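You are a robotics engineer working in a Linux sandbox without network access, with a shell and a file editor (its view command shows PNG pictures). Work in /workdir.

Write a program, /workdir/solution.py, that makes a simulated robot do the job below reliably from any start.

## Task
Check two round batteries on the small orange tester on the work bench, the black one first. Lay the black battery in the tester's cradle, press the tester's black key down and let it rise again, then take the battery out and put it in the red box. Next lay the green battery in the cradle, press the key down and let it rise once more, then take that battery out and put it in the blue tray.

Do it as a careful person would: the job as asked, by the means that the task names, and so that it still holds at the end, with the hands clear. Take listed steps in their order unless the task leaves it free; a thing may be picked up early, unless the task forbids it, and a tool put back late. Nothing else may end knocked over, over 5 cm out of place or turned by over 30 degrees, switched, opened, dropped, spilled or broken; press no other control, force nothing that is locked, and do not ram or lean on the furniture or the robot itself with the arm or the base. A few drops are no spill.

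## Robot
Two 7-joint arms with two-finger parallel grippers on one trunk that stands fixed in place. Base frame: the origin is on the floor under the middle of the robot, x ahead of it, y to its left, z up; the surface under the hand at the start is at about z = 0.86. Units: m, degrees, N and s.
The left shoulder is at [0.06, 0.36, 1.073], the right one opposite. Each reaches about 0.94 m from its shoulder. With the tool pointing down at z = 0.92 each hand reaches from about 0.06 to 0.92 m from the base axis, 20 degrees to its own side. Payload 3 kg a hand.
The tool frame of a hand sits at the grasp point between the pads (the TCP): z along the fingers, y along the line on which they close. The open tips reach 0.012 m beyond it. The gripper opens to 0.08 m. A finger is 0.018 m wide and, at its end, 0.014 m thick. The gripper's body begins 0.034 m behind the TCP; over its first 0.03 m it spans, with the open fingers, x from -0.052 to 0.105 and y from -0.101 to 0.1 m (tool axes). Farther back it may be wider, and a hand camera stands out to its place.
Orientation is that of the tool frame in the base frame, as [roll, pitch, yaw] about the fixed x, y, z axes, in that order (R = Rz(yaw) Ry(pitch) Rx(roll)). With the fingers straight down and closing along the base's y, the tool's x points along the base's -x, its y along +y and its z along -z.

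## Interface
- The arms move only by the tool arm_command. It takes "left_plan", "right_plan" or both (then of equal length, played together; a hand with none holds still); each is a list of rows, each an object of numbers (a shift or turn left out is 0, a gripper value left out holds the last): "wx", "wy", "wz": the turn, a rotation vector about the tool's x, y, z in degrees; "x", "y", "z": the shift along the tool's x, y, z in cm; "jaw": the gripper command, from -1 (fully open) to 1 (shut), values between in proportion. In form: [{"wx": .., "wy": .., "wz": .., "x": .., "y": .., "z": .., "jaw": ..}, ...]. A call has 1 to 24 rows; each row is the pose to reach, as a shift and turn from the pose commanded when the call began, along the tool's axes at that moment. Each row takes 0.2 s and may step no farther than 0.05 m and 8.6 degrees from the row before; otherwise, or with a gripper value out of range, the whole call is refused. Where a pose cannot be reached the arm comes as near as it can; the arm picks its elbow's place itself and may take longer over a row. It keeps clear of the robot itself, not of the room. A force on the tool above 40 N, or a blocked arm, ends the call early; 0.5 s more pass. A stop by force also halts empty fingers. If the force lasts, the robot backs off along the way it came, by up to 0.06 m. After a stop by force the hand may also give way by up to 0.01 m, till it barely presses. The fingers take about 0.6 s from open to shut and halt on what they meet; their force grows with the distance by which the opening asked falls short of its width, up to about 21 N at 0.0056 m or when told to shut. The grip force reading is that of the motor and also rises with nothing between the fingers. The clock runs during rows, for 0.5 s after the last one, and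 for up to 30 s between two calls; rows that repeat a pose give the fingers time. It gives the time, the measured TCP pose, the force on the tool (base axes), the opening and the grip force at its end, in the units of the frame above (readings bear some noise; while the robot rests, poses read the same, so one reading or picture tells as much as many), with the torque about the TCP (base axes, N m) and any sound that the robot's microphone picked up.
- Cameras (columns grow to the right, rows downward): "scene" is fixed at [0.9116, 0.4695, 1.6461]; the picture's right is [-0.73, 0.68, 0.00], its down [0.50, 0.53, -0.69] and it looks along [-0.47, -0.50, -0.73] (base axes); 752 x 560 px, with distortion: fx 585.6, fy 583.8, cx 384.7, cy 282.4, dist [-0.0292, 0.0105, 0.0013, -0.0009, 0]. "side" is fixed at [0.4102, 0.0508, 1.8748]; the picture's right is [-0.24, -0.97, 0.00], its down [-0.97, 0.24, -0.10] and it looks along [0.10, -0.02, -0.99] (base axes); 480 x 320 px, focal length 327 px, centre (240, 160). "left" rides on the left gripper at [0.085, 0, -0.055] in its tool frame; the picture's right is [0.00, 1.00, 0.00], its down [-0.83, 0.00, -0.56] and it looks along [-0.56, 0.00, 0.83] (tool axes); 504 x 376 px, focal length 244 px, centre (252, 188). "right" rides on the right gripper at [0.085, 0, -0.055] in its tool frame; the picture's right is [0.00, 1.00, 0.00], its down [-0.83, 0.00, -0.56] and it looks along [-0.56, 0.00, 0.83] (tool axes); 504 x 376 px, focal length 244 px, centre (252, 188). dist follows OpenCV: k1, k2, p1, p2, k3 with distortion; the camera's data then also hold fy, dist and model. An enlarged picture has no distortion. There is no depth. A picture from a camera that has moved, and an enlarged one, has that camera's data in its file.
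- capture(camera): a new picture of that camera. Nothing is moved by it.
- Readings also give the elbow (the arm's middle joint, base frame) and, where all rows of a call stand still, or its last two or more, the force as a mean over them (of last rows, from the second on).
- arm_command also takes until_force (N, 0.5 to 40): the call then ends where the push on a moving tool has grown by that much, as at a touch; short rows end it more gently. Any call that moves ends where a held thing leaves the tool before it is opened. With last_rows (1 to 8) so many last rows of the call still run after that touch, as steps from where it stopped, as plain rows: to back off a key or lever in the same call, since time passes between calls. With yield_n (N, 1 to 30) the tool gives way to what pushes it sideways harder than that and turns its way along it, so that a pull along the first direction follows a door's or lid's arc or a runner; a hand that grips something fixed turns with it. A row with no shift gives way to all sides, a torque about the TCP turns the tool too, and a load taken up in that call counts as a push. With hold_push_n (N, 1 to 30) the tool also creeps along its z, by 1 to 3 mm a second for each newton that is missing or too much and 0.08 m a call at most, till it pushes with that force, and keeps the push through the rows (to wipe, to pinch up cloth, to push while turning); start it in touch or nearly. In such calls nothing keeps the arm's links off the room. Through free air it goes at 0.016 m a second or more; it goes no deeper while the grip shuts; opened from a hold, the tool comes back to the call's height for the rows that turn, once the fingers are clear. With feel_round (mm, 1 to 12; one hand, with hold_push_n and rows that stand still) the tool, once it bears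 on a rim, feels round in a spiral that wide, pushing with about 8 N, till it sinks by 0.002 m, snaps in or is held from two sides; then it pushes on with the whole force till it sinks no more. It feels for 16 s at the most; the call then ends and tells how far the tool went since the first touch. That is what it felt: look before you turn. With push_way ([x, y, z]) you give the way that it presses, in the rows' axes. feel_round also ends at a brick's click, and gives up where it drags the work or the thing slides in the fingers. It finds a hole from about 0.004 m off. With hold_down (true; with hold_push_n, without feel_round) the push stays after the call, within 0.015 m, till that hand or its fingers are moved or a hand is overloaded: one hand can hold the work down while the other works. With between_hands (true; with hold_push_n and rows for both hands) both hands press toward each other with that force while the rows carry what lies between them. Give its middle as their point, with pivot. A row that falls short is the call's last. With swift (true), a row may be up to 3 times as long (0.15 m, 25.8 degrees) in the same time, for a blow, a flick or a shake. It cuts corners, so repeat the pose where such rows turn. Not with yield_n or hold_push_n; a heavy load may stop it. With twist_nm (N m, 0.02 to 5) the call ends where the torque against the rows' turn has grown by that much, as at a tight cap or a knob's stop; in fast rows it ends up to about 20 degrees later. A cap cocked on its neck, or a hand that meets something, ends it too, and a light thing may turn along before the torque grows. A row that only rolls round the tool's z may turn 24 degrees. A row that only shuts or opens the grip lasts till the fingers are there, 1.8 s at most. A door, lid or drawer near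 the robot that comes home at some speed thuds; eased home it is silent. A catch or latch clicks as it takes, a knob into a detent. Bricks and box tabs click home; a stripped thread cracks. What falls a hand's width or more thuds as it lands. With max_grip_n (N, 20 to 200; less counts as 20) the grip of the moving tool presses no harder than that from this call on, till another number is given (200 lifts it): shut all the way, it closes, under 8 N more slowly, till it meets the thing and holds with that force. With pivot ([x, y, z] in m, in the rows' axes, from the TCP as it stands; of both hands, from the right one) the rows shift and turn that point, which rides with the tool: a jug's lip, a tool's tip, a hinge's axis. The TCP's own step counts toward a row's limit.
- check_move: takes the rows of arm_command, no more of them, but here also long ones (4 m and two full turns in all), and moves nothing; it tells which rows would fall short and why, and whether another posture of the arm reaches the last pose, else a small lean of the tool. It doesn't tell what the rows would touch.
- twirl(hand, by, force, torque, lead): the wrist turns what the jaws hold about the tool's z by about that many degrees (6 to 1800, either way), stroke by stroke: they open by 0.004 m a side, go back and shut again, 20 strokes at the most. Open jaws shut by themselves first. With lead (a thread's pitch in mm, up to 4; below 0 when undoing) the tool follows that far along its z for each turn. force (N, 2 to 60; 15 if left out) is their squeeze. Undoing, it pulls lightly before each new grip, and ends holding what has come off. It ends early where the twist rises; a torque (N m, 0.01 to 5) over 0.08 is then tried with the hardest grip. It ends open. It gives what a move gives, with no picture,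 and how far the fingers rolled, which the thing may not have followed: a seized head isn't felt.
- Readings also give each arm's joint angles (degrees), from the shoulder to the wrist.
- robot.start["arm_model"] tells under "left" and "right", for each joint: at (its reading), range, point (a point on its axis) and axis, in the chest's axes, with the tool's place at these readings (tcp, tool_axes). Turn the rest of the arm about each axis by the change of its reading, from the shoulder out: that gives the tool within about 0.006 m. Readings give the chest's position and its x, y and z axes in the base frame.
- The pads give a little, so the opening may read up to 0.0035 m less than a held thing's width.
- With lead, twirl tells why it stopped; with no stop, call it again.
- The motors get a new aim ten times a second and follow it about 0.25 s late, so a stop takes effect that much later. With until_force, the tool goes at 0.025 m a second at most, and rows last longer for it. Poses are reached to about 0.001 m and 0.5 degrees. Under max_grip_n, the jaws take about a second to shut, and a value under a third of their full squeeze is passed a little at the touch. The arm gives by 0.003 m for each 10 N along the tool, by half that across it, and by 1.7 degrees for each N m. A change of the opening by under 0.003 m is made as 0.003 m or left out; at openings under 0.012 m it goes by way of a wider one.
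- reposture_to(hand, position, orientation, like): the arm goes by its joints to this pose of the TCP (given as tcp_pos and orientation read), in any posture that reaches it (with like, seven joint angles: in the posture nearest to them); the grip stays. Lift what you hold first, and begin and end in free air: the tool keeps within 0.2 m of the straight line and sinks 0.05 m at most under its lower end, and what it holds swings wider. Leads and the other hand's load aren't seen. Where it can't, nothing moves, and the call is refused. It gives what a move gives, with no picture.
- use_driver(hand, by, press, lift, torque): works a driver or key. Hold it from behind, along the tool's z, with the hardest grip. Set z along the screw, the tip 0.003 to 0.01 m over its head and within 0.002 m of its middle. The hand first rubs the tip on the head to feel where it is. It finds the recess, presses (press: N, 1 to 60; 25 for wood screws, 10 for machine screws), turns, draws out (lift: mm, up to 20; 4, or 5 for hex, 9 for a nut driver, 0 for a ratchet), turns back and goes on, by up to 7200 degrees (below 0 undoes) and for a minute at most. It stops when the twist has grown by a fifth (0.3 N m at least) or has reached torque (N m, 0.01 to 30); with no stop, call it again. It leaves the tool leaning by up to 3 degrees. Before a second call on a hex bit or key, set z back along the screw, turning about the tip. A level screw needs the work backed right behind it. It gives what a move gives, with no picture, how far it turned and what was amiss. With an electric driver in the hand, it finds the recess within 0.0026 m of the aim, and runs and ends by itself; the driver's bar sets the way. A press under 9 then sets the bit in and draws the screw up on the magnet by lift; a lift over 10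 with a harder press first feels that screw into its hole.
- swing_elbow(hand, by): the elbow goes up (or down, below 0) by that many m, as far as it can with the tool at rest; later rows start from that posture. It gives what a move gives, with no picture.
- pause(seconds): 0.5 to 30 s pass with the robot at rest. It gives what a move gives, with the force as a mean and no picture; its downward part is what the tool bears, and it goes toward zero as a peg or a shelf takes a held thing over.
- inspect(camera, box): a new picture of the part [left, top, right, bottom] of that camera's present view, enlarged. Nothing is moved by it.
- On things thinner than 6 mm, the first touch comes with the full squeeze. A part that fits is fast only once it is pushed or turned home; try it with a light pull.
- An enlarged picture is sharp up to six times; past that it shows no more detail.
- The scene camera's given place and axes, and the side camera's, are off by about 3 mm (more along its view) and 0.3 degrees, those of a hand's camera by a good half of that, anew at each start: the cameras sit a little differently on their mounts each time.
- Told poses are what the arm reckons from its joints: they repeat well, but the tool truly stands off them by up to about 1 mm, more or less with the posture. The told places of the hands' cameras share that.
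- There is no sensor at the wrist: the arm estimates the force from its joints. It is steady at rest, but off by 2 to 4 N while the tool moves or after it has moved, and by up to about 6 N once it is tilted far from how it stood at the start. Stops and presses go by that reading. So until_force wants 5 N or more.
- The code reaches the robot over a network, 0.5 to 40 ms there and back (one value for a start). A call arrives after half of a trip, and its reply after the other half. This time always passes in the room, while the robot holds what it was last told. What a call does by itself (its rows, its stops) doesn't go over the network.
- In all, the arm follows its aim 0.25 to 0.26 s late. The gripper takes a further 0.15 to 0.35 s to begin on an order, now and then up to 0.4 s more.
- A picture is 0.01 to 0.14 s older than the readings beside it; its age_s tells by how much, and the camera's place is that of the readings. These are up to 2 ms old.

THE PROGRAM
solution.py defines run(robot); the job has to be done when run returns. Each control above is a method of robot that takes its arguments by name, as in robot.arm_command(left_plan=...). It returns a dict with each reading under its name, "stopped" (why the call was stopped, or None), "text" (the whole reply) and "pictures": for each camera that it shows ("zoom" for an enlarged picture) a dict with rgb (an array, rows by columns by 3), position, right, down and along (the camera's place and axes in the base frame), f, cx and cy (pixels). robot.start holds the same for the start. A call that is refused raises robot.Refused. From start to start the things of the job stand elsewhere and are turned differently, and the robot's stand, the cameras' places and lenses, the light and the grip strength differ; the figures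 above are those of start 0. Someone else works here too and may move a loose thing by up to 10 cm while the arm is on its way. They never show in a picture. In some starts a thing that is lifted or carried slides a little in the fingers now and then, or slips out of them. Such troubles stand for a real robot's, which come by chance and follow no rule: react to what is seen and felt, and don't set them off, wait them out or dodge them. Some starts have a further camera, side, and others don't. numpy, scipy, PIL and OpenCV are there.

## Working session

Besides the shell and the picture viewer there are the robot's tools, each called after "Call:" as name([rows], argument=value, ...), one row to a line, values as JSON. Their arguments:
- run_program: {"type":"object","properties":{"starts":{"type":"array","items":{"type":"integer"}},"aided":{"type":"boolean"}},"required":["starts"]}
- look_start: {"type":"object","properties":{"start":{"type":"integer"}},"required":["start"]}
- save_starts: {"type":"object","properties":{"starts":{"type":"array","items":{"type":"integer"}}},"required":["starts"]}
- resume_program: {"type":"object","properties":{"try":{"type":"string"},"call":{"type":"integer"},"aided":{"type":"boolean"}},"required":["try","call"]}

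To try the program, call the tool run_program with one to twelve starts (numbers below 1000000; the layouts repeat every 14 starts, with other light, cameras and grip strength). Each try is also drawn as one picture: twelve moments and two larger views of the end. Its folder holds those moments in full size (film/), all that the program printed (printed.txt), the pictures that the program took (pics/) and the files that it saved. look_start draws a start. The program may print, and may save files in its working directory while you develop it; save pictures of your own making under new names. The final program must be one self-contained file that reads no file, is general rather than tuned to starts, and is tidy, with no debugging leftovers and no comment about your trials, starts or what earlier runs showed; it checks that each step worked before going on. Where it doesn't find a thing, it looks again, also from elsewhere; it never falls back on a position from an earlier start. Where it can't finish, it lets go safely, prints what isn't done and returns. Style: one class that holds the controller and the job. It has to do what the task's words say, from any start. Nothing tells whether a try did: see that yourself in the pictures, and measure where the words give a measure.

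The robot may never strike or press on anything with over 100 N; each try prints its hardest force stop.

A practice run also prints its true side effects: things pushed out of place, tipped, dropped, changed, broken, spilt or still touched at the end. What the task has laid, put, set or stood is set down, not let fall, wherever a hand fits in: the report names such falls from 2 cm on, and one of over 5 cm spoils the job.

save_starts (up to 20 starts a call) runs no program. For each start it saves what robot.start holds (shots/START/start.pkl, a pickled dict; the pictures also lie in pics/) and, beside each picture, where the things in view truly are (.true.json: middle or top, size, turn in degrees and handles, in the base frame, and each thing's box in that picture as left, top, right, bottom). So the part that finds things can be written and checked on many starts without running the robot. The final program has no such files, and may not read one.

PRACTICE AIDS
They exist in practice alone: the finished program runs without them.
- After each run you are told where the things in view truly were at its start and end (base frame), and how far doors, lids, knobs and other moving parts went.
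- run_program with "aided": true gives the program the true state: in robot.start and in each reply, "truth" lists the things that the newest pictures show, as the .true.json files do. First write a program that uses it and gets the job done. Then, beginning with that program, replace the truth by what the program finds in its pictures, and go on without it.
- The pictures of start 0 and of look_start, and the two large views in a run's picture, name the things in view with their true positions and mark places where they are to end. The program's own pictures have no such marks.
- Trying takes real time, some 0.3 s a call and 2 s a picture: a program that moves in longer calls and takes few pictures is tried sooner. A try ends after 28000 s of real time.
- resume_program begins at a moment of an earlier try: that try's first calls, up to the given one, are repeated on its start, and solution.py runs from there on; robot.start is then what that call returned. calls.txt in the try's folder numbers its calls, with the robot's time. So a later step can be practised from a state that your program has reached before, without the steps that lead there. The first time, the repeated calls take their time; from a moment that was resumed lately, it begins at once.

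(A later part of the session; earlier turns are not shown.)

View /workdir/w/a.png

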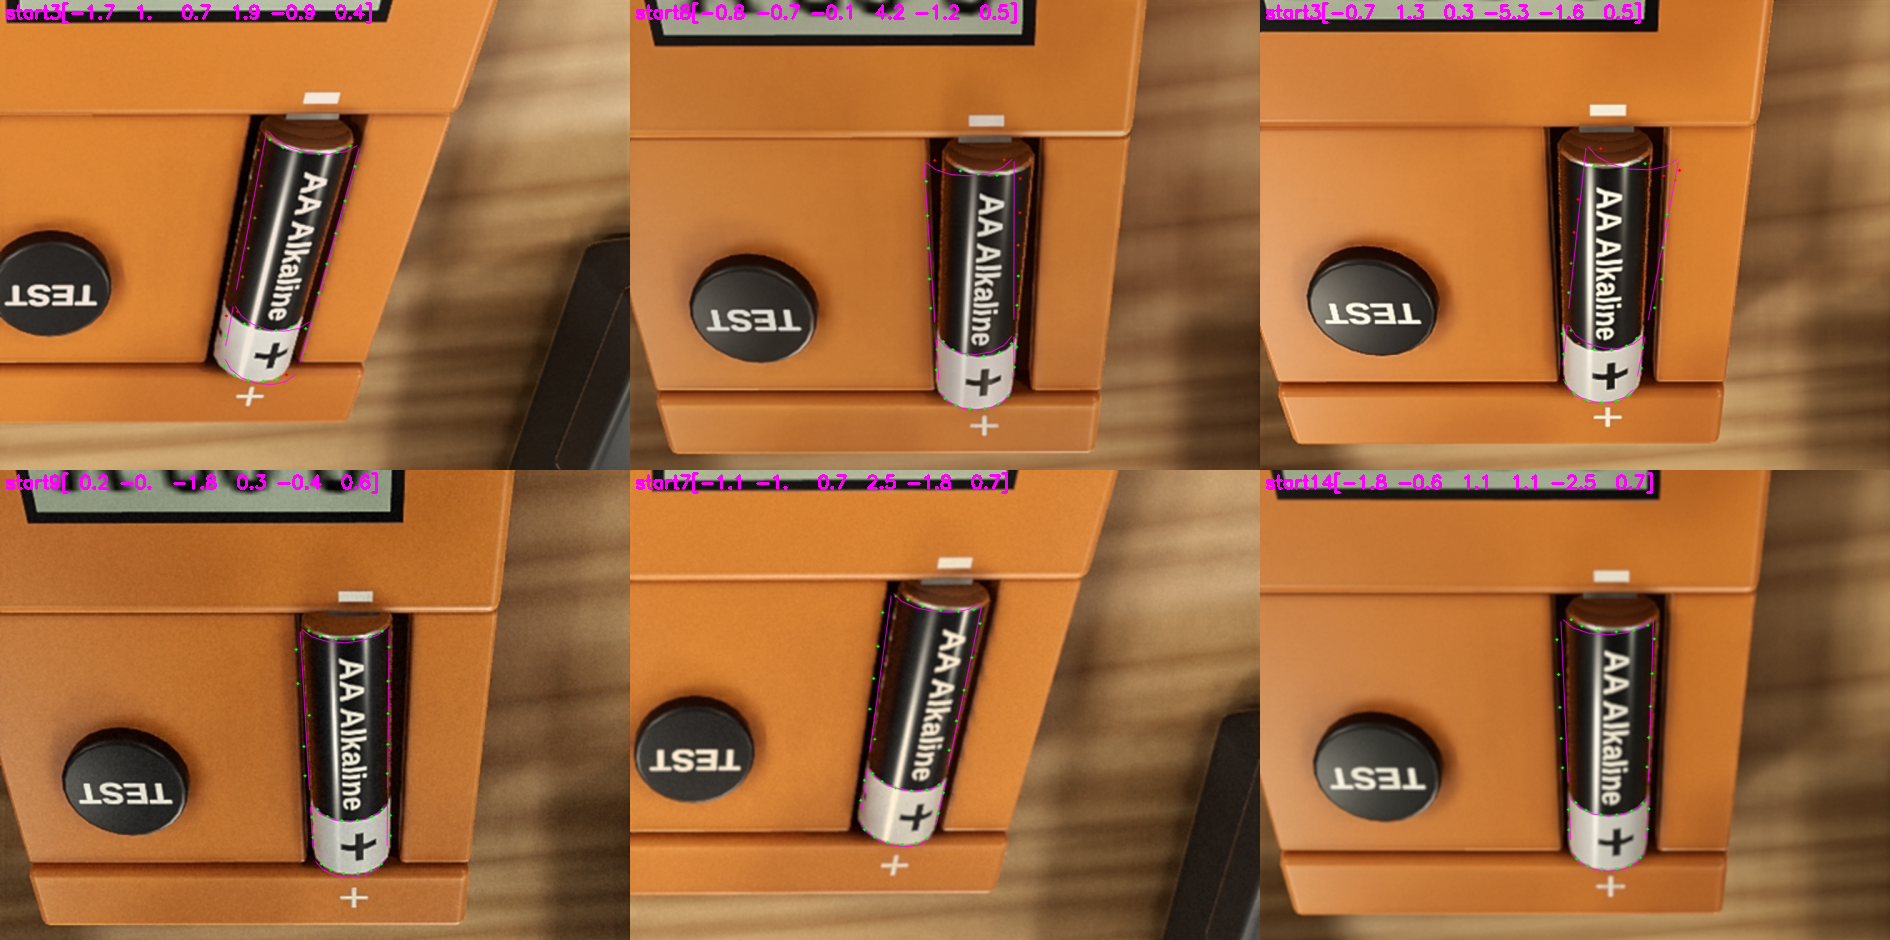

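```bash
cd /workdir; ls w; wc -l w/*.py; cat w/core1.py
```

```text
a.png
b.png
base.py
black.png
cal.py
cal2.py
calib.pkl
col.py
core1.py
data.py
dbg1.py
dev1.py
ds.py
eng.py
green.png
handpic.py
logs.py
mont.py
o1.txt
o2.txt
sc0.png
sc1.png
sc2.png
sc3.png
tester.png
tf.py
tv.py
vis.py
   58 w/base.py
   16 w/cal.py
   39 w/cal2.py
   31 w/col.py
  500 w/core1.py
   20 w/data.py
   14 w/dbg1.py
  102 w/dev1.py
   35 w/ds.py
   55 w/eng.py
   17 w/handpic.py
    4 w/logs.py
   14 w/mont.py
   26 w/tf.py
   28 w/tv.py
  115 w/vis.py
 1074 total
import itertools
from types import SimpleNamespace

import cv2
import numpy as np
from scipy.spatial.transform import Rotation

HANDS = {'left': 1, 'right': -1}
DOWN = np.diag([-1.0, 1.0, -1.0])
UP = np.array([0, 0, 1.0, 0, 0, 0])
TIP = 0.012
OPEN, ACROSS, ENDWISE = 0.08, 0.022, 0.066
RADIUS, LENGTH = 0.0067, 0.05
CELL, ORIGIN, SHAPE = 0.002, np.array([0.15, -0.75]), (475, 750)
MARGINS = (0.002, 0.005, 0.009, 0.015)
CRADLE = np.array([0.01235, 0.0199])
KEY = np.array([0.0179, -0.0197])
TESTER_HEIGHT, WALL_HEIGHT, KEY_HEIGHT, SEAT_HEIGHT = 0.030, 0.028, 0.032, 0.022
CONTAINERS = {'box': dict(size=(0.100, 0.080), height=0.045, floor=0.003, wall=0.004),
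              'tray': dict(size=(0.150, 0.085), height=0.016, floor=0.003, wall=0.006)}


def wrap(angle):
    return (np.asarray(angle) + 180.0) % 360.0 - 180.0


def combinations(*choices):
    return np.array(list(itertools.product(*choices)), float)


def lattice(xs, ys, zs, step=0.008):
    return combinations(*[np.linspace(a, b, 1 + int(np.ceil(abs(b - a) / step))) for a, b in (xs, ys, zs)])


def attitude(pose):
    pose = np.asarray(pose, float)
    angles = np.stack([pose[..., 3], pose[..., 5], -pose[..., 4]], -1)
    return Rotation.from_euler('ZXY', angles, degrees=True).as_matrix() @ DOWN


def direction(yaw, slope=0.0):
    yaw, slope = np.radians(yaw), np.radians(slope)
    return np.array([np.cos(yaw) * np.cos(slope), np.sin(yaw) * np.cos(slope), np.sin(slope)])


def on_thing(thing, offset, height=0.0):
    return thing[:3] + offset[0] * direction(thing[3]) + offset[1] * direction(thing[3] + 90) + [0, 0, height]


def project(view, points):
    local = (np.asarray(points) - view.position) @ view.axes
    return view.centre + view.f * local[..., :2] / np.maximum(local[..., 2:], 1e-3)


BODY = np.vstack([lattice((-0.019, 0.019), (-0.098, 0.098), (-0.034, -0.034)),
                  lattice((-0.022, 0.022), (-0.103, 0.103), (-0.045, -0.045)),
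                  lattice((-0.031, 0.031), (-0.103, 0.103), (-0.08, -0.08), 0.015),
                  lattice((-0.052, -0.028), (-0.018, 0.018), (-0.044, -0.044)),
                  lattice((0.07, 0.105), (-0.014, 0.014), (-0.046, -0.046))])


def fingers(gap):
    one = np.vstack([lattice((-0.009, 0.009), (gap / 2, gap / 2 + 0.014), (TIP, TIP), 0.005),
                     lattice((-0.011, 0.011), (gap / 2 + 0.02, gap / 2 + 0.02), (-0.014, -0.014)),
                     lattice((-0.011, 0.011), (gap / 2 + 0.027, gap / 2 + 0.027), (-0.022, -0.022))])
    return np.vstack([one, one * [1, -1, 1]])


def tip_drop(pitch):
    pitch = np.radians(pitch)
    return TIP * np.cos(pitch) + 0.009 * np.abs(np.sin(pitch))


def bite(pitch):
    return 0.006 * np.clip(np.asarray(pitch) / 8.0, -1, 1)


class BatteryCheck:
    def __init__(self, robot):
        self.robot = robot
        self.reply = robot.start
        self.bench = 0.86
        self.things = {}
        self.pose, self.gap, self.held = {}, {}, None
        self.mount_error = {hand: np.zeros(3) for hand in HANDS}
        for hand in HANDS:
            self.pose[hand] = np.zeros(6)
            self.pose[hand] = self.measured(hand)
            self.gap[hand] = OPEN

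    # ---------------------------------------------------------------- arms
    def measured(self, hand):
        matrix = Rotation.from_euler('xyz', self.reply[hand + '_orientation'], degrees=True).as_matrix()
        spin, roll, lean = Rotation.from_matrix(matrix @ DOWN).as_euler('ZXY', degrees=True)
        spin = self.pose[hand][3] + wrap(spin - self.pose[hand][3])
        return np.r_[self.reply[hand + '_tcp_pos'], spin, -lean, roll]

    def arm_strain(self, hand, poses):
        shoulder = np.array([0.06, 0.36 * HANDS[hand], 1.073])
        arm = np.einsum('...ji,...j->...i', attitude(poses), poses[..., :3] - shoulder)
        stretch = np.hypot(np.hypot(arm[..., 0], arm[..., 1]) - 0.088, arm[..., 2] - 0.207)
        twist = wrap(np.degrees(np.arctan2(arm[..., 1], -arm[..., 0])) - 45 * HANDS[hand])
        return stretch, twist

    def wound(self, hand, pose):
        pose = np.array(pose, float)
        twist = self.arm_strain(hand, pose)[1]
        middle = np.degrees(np.arctan2(pose[1] - 0.36 * HANDS[hand], pose[0] - 0.06)) - 45 * HANDS[hand]
        pose[3] += 360 * np.round((middle - twist - pose[3]) / 360)
        return pose

    def within_reach(self, hand, pose):
        pose = np.array(pose, float)
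        outward = pose[:2] - [0.06, 0.36 * HANDS[hand]]
        for _ in range(3):
            pose[:2] -= max(0.0, self.arm_strain(hand, pose)[0] - 0.712) * outward / np.linalg.norm(outward)
        return pose

    def follow(self, hand, waypoints, step=0.04, gap=None, settle=0, **options):
        if gap is not None:
            self.gap[hand] = gap
        poses, previous = [], self.pose[hand]
        for point in waypoints:
            change = point - previous
            count = np.ceil(max(np.linalg.norm(change[:3]) / step, np.linalg.norm(change[3:]) / 7.0) - 1e-6)
            poses += [previous + change * share / count for share in np.arange(1, count + 1)]
            previous = point
        poses += [previous] * settle
        for first in range(0, len(poses), 24):
            start, frame, rows = self.pose[hand], attitude(self.pose[hand]), []
            for pose in poses[first:first + 24]:
                shift = 100 * frame.T @ (pose[:3] - start[:3])
                turn = Rotation.from_matrix(frame.T @ attitude(pose)).as_rotvec(degrees=True)
                values = [*shift, *turn, 1 - 2 * self.gap[hand] / OPEN]
                rows.append(dict(zip(('x', 'y', 'z', 'wx', 'wy', 'wz', 'jaw'), map(float, values))))
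            self.reply = self.robot.arm_command(**{hand + '_plan': rows}, **options)
            self.pose[hand] = pose
            if self.reply['stopped'] or 'out of reach' in self.reply['text']:
                self.pose[hand] = self.measured(hand)
                raise RuntimeError(f"the {hand} arm stopped: {self.reply['stopped'] or 'out of reach'}")

    def set_gap(self, hand, gap):
        if gap != self.gap[hand]:
            self.follow(hand, [], gap=gap, settle=4)

    def travel(self, hand, goal, gap=None, settle=2):
        start, goal = self.pose[hand], self.wound(hand, goal)
        change = goal - start
        count = 2 + int(max(np.linalg.norm(change[:2]) / 0.009, np.linalg.norm(change[3:]) / 1.7) // 4 * 4) + 3
        path = np.linspace(start, goal, count)
        points = self.hand_points(max(self.gap[hand], gap or 0), self.held)
        for _ in range(2):
            path[1:-1] = [self.within_reach(hand, pose) for pose in path[1:-1]]
            level = (path[:, 2] + 0.012 - self.headroom(path, points, MARGINS[-1])).max()
            path[:, 2] = np.maximum(np.linspace(start[2], goal[2], count), level)
        self.follow(hand, [path[0]] * int(path[0, 2] > start[2]) + [*path[4::4], goal], gap=gap, settle=settle)

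    def park(self, hand):
        spot = np.array([0.33, 0.60 * HANDS[hand], 1.12, 0, 0, 0])
        if np.linalg.norm(self.pose[hand][:3] - spot[:3]) > 0.02:
            self.follow(hand, [self.within_reach(hand, self.pose[hand] + UP * max(0.0, 1.03 - self.pose[hand][2])),
                               spot], gap=OPEN)

    def take_turn(self, hand):
        for other in HANDS:
            if other != hand:
                self.park(other)

    def centre_on(self, hand, pose):
        """Take out what the arm's friction leaves of a sideways error; return the commanded pose."""
        for _ in range(3):
            error = pose[:2] - self.measured(hand)[:2]
            if np.linalg.norm(error) < 0.0005:
                break
            self.follow(hand, [self.pose[hand] + np.r_[0.7 * error, 0, 0, 0, 0]], settle=2)

    def approach(self, hand, pose):
        """Come straight down, on guard, to just above the pose."""
        above = self.wound(hand, pose + 0.009 * UP)
        self.follow(hand, [above], step=0.01, settle=2, until_force=10)
        self.centre_on(hand, pose)

    def touch_down(self, hand, height):
        """Creep down until the hand rests on something near the expected height; return where it does."""
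        for depth in (0.002, 0.005):
            self.follow(hand, [self.pose[hand] + UP * (height - depth - self.pose[hand][2])], step=0.0015, settle=2)
            reached = self.measured(hand)[2]
            if reached - self.pose[hand][2] > 0.001:
                break
        return reached

    def rise(self, hand, by, step=0.015):
        self.follow(hand, [self.pose[hand] + UP * 0.012, self.within_reach(hand, self.pose[hand] + UP * by)], step=step)

    # ---------------------------------------------------------------- room
    def hand_points(self, gap, held=None):
        points = [BODY + [0, 0, 0.003], fingers(gap)]
        if held is not None:
            points.append(held.centre + np.linspace(-0.025, 0.025, 9)[:, None] * held.axis + [0, 0, RADIUS])
        return np.vstack(points)

    def headroom(self, poses, points, margin):
        world = poses[:, None, :3] + points @ attitude(poses).transpose(0, 2, 1)
        cells = np.clip(np.rint((world[..., :2] - ORIGIN) / CELL).astype(int), 0, np.array(SHAPE) - 1)
        return (world[..., 2] - self.widened[margin][cells[..., 0], cells[..., 1]]).min(1)

    def region(self, thing, size, offset=(0, 0)):
        cells = ORIGIN + CELL * np.moveaxis(np.indices(SHAPE), 0, -1) - on_thing(thing, offset)[:2]
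        return ((np.abs(cells @ direction(thing[3])[:2]) <= size[0] / 2)
                & (np.abs(cells @ direction(thing[3] + 90)[:2]) <= size[1] / 2))

    def update_map(self, without=None):
        heights = self.surveyed.copy()
        tester = self.things['tester']
        heights[self.region(tester, (0.112, 0.087))] = TESTER_HEIGHT
        heights[self.region(tester, (0.054, 0.087), (CRADLE[0], 0))] = WALL_HEIGHT
        for name, kind in CONTAINERS.items():
            heights[self.region(self.things[name], np.add(kind['size'], 0.002))] = kind['height']
            inside = self.region(self.things[name], np.subtract(kind['size'], 2 * kind['wall']))
            heights[inside] = kind['floor'] + 2 * RADIUS * self.contents[name][inside]
        for colour in ('black', 'green'):
            if colour != without:
                cells = self.region(self.things[colour], (LENGTH, 2 * RADIUS))
                heights[cells] = np.maximum(heights[cells], self.things[colour][2] + RADIUS - self.bench)
        self.widened = {}
        for margin in MARGINS:
            disc = cv2.getStructuringElement(cv2.MORPH_ELLIPSE, (2 * int(round(margin / CELL)) + 1,) * 2)
            self.widened[margin] = self.bench + cv2.dilate(heights, disc)

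    def cost(self, hand, poses, points):
        """How awkward the poses are for the arm and how close to other things; infinite where they can't be had."""
        stretch, twist = self.arm_strain(hand, poses)
        stretch = np.maximum(stretch, self.arm_strain(hand, poses + 0.045 * UP)[0])
        cost = 0.1 * np.abs(poses[:, 4]) + 150 * np.maximum(stretch - 0.695, 0) + 0.004 * np.abs(twist)
        cost[(stretch > 0.712) | (np.abs(twist) > 158)] = np.inf
        for margin, penalty in zip(MARGINS, (np.inf, 12.0, 3.0, 1.0)):
            live = np.flatnonzero(np.isfinite(cost))
            if len(live):
                cost[live[self.headroom(poses[live], points, margin) < 0]] += penalty
        return cost

    # ---------------------------------------------------------------- planning
    def grasps(self, colour):
        battery = self.things[colour]
        seated = self.lies_in(colour, 'tester')
        floor = self.bench + WALL_HEIGHT if seated else battery[2] - RADIUS
        yaw = self.things['tester'][3] if seated else battery[3]
        ways = [(turn, shift, ACROSS) for turn in (0, 180) for shift in ((0,) if seated else (0, -0.008, 0.008))]
        if not seated:
            ways += [(90, 0, ENDWISE), (-90, 0, ENDWISE)]
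        found = []
        for hand, (turn, shift, gap) in itertools.product(HANDS, ways):
            poses = combinations([0], [0], [0], [yaw + turn], np.arange(-28, 29, 4), [0])
            poses[:, 2] = floor + tip_drop(poses[:, 4])
            frames = attitude(poses)
            along = shift + bite(poses[:, 4])
            depth = (battery[2] - poses[:, 2] - frames[:, 2, 0] * along) / frames[:, 2, 2]
            poses[:, :2] = battery[:2] - frames[:, :2, 0] * along[:, None] - frames[:, :2, 2] * depth[:, None]
            costs = self.cost(hand, poses + 0.003 * UP, self.hand_points(gap)) + 250 * abs(shift) + 6 * (gap == ENDWISE)
            costs += 3 * (seated and turn != 0)
            lift = 0.0 if seated else 0.002
            for pose, frame, cost in zip(poses, frames, costs):
                if np.isfinite(cost):
                    found.append(SimpleNamespace(
                        hand=hand, pose=pose, gap=gap, cost=cost, lift=lift, pitch=pose[4],
                        centre=frame.T @ (battery[:3] - pose[:3] - [0, 0, lift]),
                        axis=frame.T @ direction(battery[3], battery[4])))
        return sorted(found, key=lambda grasp: grasp.cost)

    def release(self, held, goal):
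        """The best pose in which to let go of the held battery at the goal, with its cost."""
        tester = self.things['tester']
        if goal == 'tester':
            if held.gap == ENDWISE:
                return None, np.inf
            spots, floor = on_thing(tester, CRADLE)[None, :2], self.bench + SEAT_HEIGHT
            spins, lifts, slack = [tester[3] + (180 if held.axis[0] > 0 else 0)], [0], 4.5
        elif goal == 'bench':
            spots, floor = self.free_spots(), self.bench
            spins, lifts, slack = np.arange(0, 360, 15), [0], 13
        else:
            kind, container = CONTAINERS[goal], self.things[goal]
            reach = kind['size'][0] / 2 - 0.032
            spots = np.array([on_thing(container, (s, 0))[:2] for s in np.linspace(-reach, reach, 13 if reach > 0.03 else 3)])
            floor = self.bench + kind['floor']
            spins, lifts, slack = container[3] + np.arange(0, 360, 15), [0, 0.006], 13
        options = combinations(range(len(spots)), lifts, spins, np.arange(-28, 29, 2 if goal == 'tester' else 4))
        poses = np.c_[np.zeros((len(options), 3)), options[:, 2:], np.zeros(len(options))]
        frames = attitude(poses)
        axis, offset = frames @ held.axis, frames @ held.centre
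        slope = np.degrees(np.arcsin(np.abs(axis[:, 2])))
        tips = (self.bench + WALL_HEIGHT if goal == 'tester' else floor) + tip_drop(poses[:, 4])
        poses[:, :2] = spots[options[:, 0].astype(int)] - offset[:, :2]
        poses[:, 2] = np.maximum(tips, floor + RADIUS + LENGTH / 2 * np.abs(axis[:, 2]) - offset[:, 2]) + options[:, 1]
        costs = 0.3 * slope + 1000 * options[:, 1] + 0.003 * np.abs(wrap(poses[:, 3] - held.pose[3]))
        if goal == 'tester':
            costs += 3 * (held.axis[0] > 0)
        if goal == 'bench':
            costs += 0.05 * np.abs(wrap(np.degrees(np.arctan2(axis[:, 1], axis[:, 0])) - tester[3]))
        if goal == 'box':
            costs += 30 * np.linalg.norm(poses[:, :2] + offset[:, :2] - self.things[goal][:2], axis=1)
        poses, costs = poses[slope < slack], costs[slope < slack]
        if not len(poses):
            return None, np.inf
        costs += self.cost(held.hand, poses + 0.003 * UP, self.hand_points(held.gap, None if goal == 'tester' else held))
        return poses[costs.argmin()], costs.min()

    def free_spots(self):
        free = (self.widened[MARGINS[0]] < self.bench + 0.004).astype(np.uint8)
        room = CELL * cv2.distanceTransform(free, cv2.DIST_L2, 5)
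        spots = combinations(np.arange(0.44, 0.69, 0.02), np.arange(-0.3, 0.31, 0.02))
        cells = np.rint((spots - ORIGIN) / CELL).astype(int)
        merit = np.minimum(room[cells[:, 0], cells[:, 1]], 0.11) - 0.2 * np.linalg.norm(spots - [0.58, 0], axis=1)
        return spots[np.argsort(-merit)[:3]]

    def plan(self, colour, goal):
        """Choose a grasp from which the battery can go to the goal, or else to a free spot on the bench."""
        self.update_map(without=colour)
        grasps = self.grasps(colour)
        best, lowest = None, np.inf
        for target, detour in ((goal, 0.0), ('bench', 14.0)):
            for grasp in grasps:
                if grasp.cost + detour < lowest:
                    pose, cost = self.release(grasp, target)
                    if grasp.cost + cost + detour < lowest:
                        best, lowest = (grasp, target), grasp.cost + cost + detour
        if best is None:
            raise RuntimeError(f'there is no room to grasp the {colour} battery')
        return best

    def lies_in(self, colour, goal):
        battery, thing = self.things[colour], self.things[goal]
        if goal == 'tester':
            miss = battery[:3] - on_thing(thing, CRADLE, SEAT_HEIGHT + RADIUS)
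            return (np.linalg.norm(miss[:2]) < 0.006 and abs(miss[2]) < 0.003 and abs(battery[4]) < 5
                    and abs(wrap(battery[3] - thing[3])) < 10)
        kind = CONTAINERS[goal]
        miss = battery[:3] - thing[:3]
        return (abs(miss @ direction(thing[3])) < kind['size'][0] / 2 and abs(miss @ direction(thing[3] + 90)) < kind['size'][1] / 2
                and miss[2] < kind['floor'] + RADIUS + 0.004)

    # ---------------------------------------------------------------- job
    def aside(self, hand, pose, height, sideways=0.045):
        """A second place to look from: beside the pose, on the side that is easier to reach."""
        options = [pose + UP * height + np.r_[direction(pose[3] + turn) * sideways, 0, 0, 0] for turn in (90, -90)]
        return self.within_reach(hand, min(options, key=lambda option: self.arm_strain(hand, option)[0]))

    def hover(self, hand, pose, gap=None):
        """Go to the pose, or as much higher as leaves room round the hand."""
        points = self.hand_points(max(self.gap[hand], gap or 0), self.held)
        pose = pose + UP * max(0.0, 0.012 - self.headroom(pose[None], points, MARGINS[-1])[0])
        self.travel(hand, self.within_reach(hand, pose), gap=gap, settle=3)

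    def check_grip(self, hand):
        width = LENGTH if self.held.gap == ENDWISE else 2 * RADIUS
        if abs(self.reply[hand + '_finger_gap'] - width) > 0.004:
            raise RuntimeError('the battery is not in the fingers')

    def pick(self, colour, goal):
        grasp, target = self.plan(colour, goal)
        hand = grasp.hand
        self.take_turn(hand)
        self.hover(hand, self.aside(hand, grasp.pose, 0.06), gap=0.05)
        first = self.close_up(hand, self.things[colour][:3], 0.05)
        self.hover(hand, grasp.pose + 0.05 * UP)
        self.measure_battery(colour, [first, self.close_up(hand, self.things[colour][:3], 0.05)])
        grasp, target = self.plan(colour, goal)
        hand = grasp.hand
        self.take_turn(hand)
        self.hover(hand, grasp.pose + 0.04 * UP, gap=grasp.gap)
        self.approach(hand, grasp.pose)
        touch = self.touch_down(hand, grasp.pose[2])
        if grasp.lift:
            self.follow(hand, [self.pose[hand] + UP * (touch + grasp.lift - self.pose[hand][2])], settle=1)
        self.set_gap(hand, 0.0)
        self.held = grasp
        self.check_grip(hand)
        self.note('gripped', colour, hand)
        self.rise(hand, 0.03)
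        self.check_grip(hand)
        self.note('lifted', colour, hand)
        return target

    def put(self, colour, target):
        hand = self.held.hand
        for look in range(3):
            pose, cost = self.release(self.held, target)
            if not np.isfinite(cost):
                target = 'bench'
                pose, cost = self.release(self.held, target)
            if look and np.linalg.norm(pose[:2] - self.pose[hand][:2]) < 0.02 and abs(wrap(pose[3] - self.pose[hand][3])) < 20:
                break
            self.hover(hand, pose + (0.035 if target == 'tester' else 0.05) * UP)
            self.check_grip(hand)
            self.measure_held(colour)
            if target != 'bench':
                self.measure_goal(hand, target)
                self.update_map(without=colour)
        self.hover(hand, pose + 0.025 * UP)
        self.approach(hand, pose)
        self.note('low', colour, hand)
        self.check_grip(hand)
        self.follow(hand, [self.pose[hand] + UP * (pose[2] + 0.0005 - self.pose[hand][2])], step=0.0015, settle=2)
        self.note('down', colour, hand)
        frame = attitude(self.pose[hand])
        axis = frame @ self.held.axis
        self.things[colour] = np.r_[self.pose[hand][:3] + frame @ self.held.centre, np.degrees(np.arctan2(axis[1], axis[0])), 0]
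        gap, self.held = self.held.gap, None
        self.set_gap(hand, gap)
        self.rise(hand, 0.03)
        self.hover(hand, pose + 0.05 * UP, gap=0.05)
        first = self.close_up(hand, self.things[colour][:3], 0.05)
        self.hover(hand, self.aside(hand, pose, 0.06))
        self.measure_battery(colour, [first, self.close_up(hand, self.things[colour][:3], 0.05)])
        self.update_map()

    def recover(self):
        for hand in HANDS:
            if self.pose[hand][2] < 1.0:
                self.rise(hand, 0.06)
        self.held = None
        self.survey()

    def bring(self, colour, goal):
        for _ in range(5):
            try:
                self.put(colour, self.pick(colour, goal))
                if self.lies_in(colour, goal):
                    return
            except RuntimeError as trouble:
                print('setback:', trouble)
                self.recover()
        raise RuntimeError(f'the {colour} battery did not get to the {goal}')

    def key_pose(self):
        tester, best = self.things['tester'], (np.inf, None, None)
        for hand in HANDS:
            poses = combinations([0], [0], [0], tester[3] + np.array([0, -30, 30]), np.arange(0, 29, 4), [0])
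            poses[:, 2] = self.bench + KEY_HEIGHT + tip_drop(poses[:, 4])
            tips = np.c_[bite(poses[:, 4]), np.zeros(len(poses)), np.full(len(poses), TIP)]
            poses[:, :2] = on_thing(tester, KEY)[:2] - np.einsum('nij,nj->ni', attitude(poses), tips)[:, :2]
            costs = self.cost(hand, poses - 0.003 * UP, BODY + [0, 0, 0.003]) + 0.03 * np.abs(poses[:, 3] - tester[3])
            costs += 4 * (self.pose[hand][2] > 1.1)
            if costs.min() < best[0]:
                best = (costs.min(), hand, poses[costs.argmin()])
        if best[1] is None:
            raise RuntimeError('the key is out of reach')
        return best[1:]

    def press_key(self, colour):
        hand, pose = self.key_pose()
        self.take_turn(hand)
        self.hover(hand, pose + 0.035 * UP, gap=0.0)
        self.measure_goal(hand, 'tester')
        hand, pose = self.key_pose()
        self.approach(hand, pose)
        self.note('key_before', colour, hand)
        for depth in np.arange(0.008, 0.03, 0.004):
            self.follow(hand, [self.pose[hand] + UP * (pose[2] - depth - self.pose[hand][2])], step=0.0015, settle=2)
            print('   key', depth, round(pose[2] - self.measured(hand)[2], 4), self.reply[hand + '_ft_force'], self.reply.get('heard'))
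            if 'click' in self.reply['text'] or self.reply[hand + '_ft_force'][2] > 30:
                break
        self.note('key_down', colour, hand)
        self.rise(hand, 0.04)
        print('   risen', self.reply.get('heard'))

    def run(self):
        self.calibrate()
        self.survey()
        for colour, container in (('black', 'box'), ('green', 'tray')):
            self.bring(colour, 'tester')
            self.press_key(colour)
            self.bring(colour, container)
        for hand in HANDS:
            self.park(hand)

    # ---------------------------------------------------------------- cameras
    def camera(self, hand):
        pose = self.measured(hand)
        frame = attitude(pose)
        return SimpleNamespace(position=pose[:3] + frame @ [0.085, 0, -0.055], f=244.4, centre=np.array([252.0, 188.0]),
                               axes=frame @ np.array([[0, 1, 0], [-0.827, 0, -0.562], [-0.562, 0, 0.827]]).T)

    def close_up(self, hand, point, radius):
        camera = self.camera(hand)
        corners = project(camera, point + radius * combinations((-1, 1), (-1, 1), (0,)) * 0.85)
        box = np.clip(np.r_[corners.min(0), corners.max(0)], 0, [504, 376] * 2)
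        return self.view(self.robot.inspect(camera=hand, box=[int(edge) for edge in box]), 'zoom', hand)

    def survey_views(self):
        for hand in HANDS:
            self.park(hand)
        views = [self.view(self.robot.capture(camera=name), name) for name in ('scene', 'side') if name in self.robot.start['pictures']]
        for hand, side in HANDS.items():
            for x, y, z, pitch in ((0.40, 0.20, 1.12, -15), (0.60, 0.28, 1.10, -15), (0.77, 0.22, 1.06, 0),
                                   (0.66 if side > 0 else 0.52, 0.04, 1.08, -10)):
                self.follow(hand, [np.array([x, side * y, z, 0, pitch, 0])], settle=2)
                views.append(self.view(self.robot.capture(camera=hand), hand, hand))
            self.park(hand)
        return views
```

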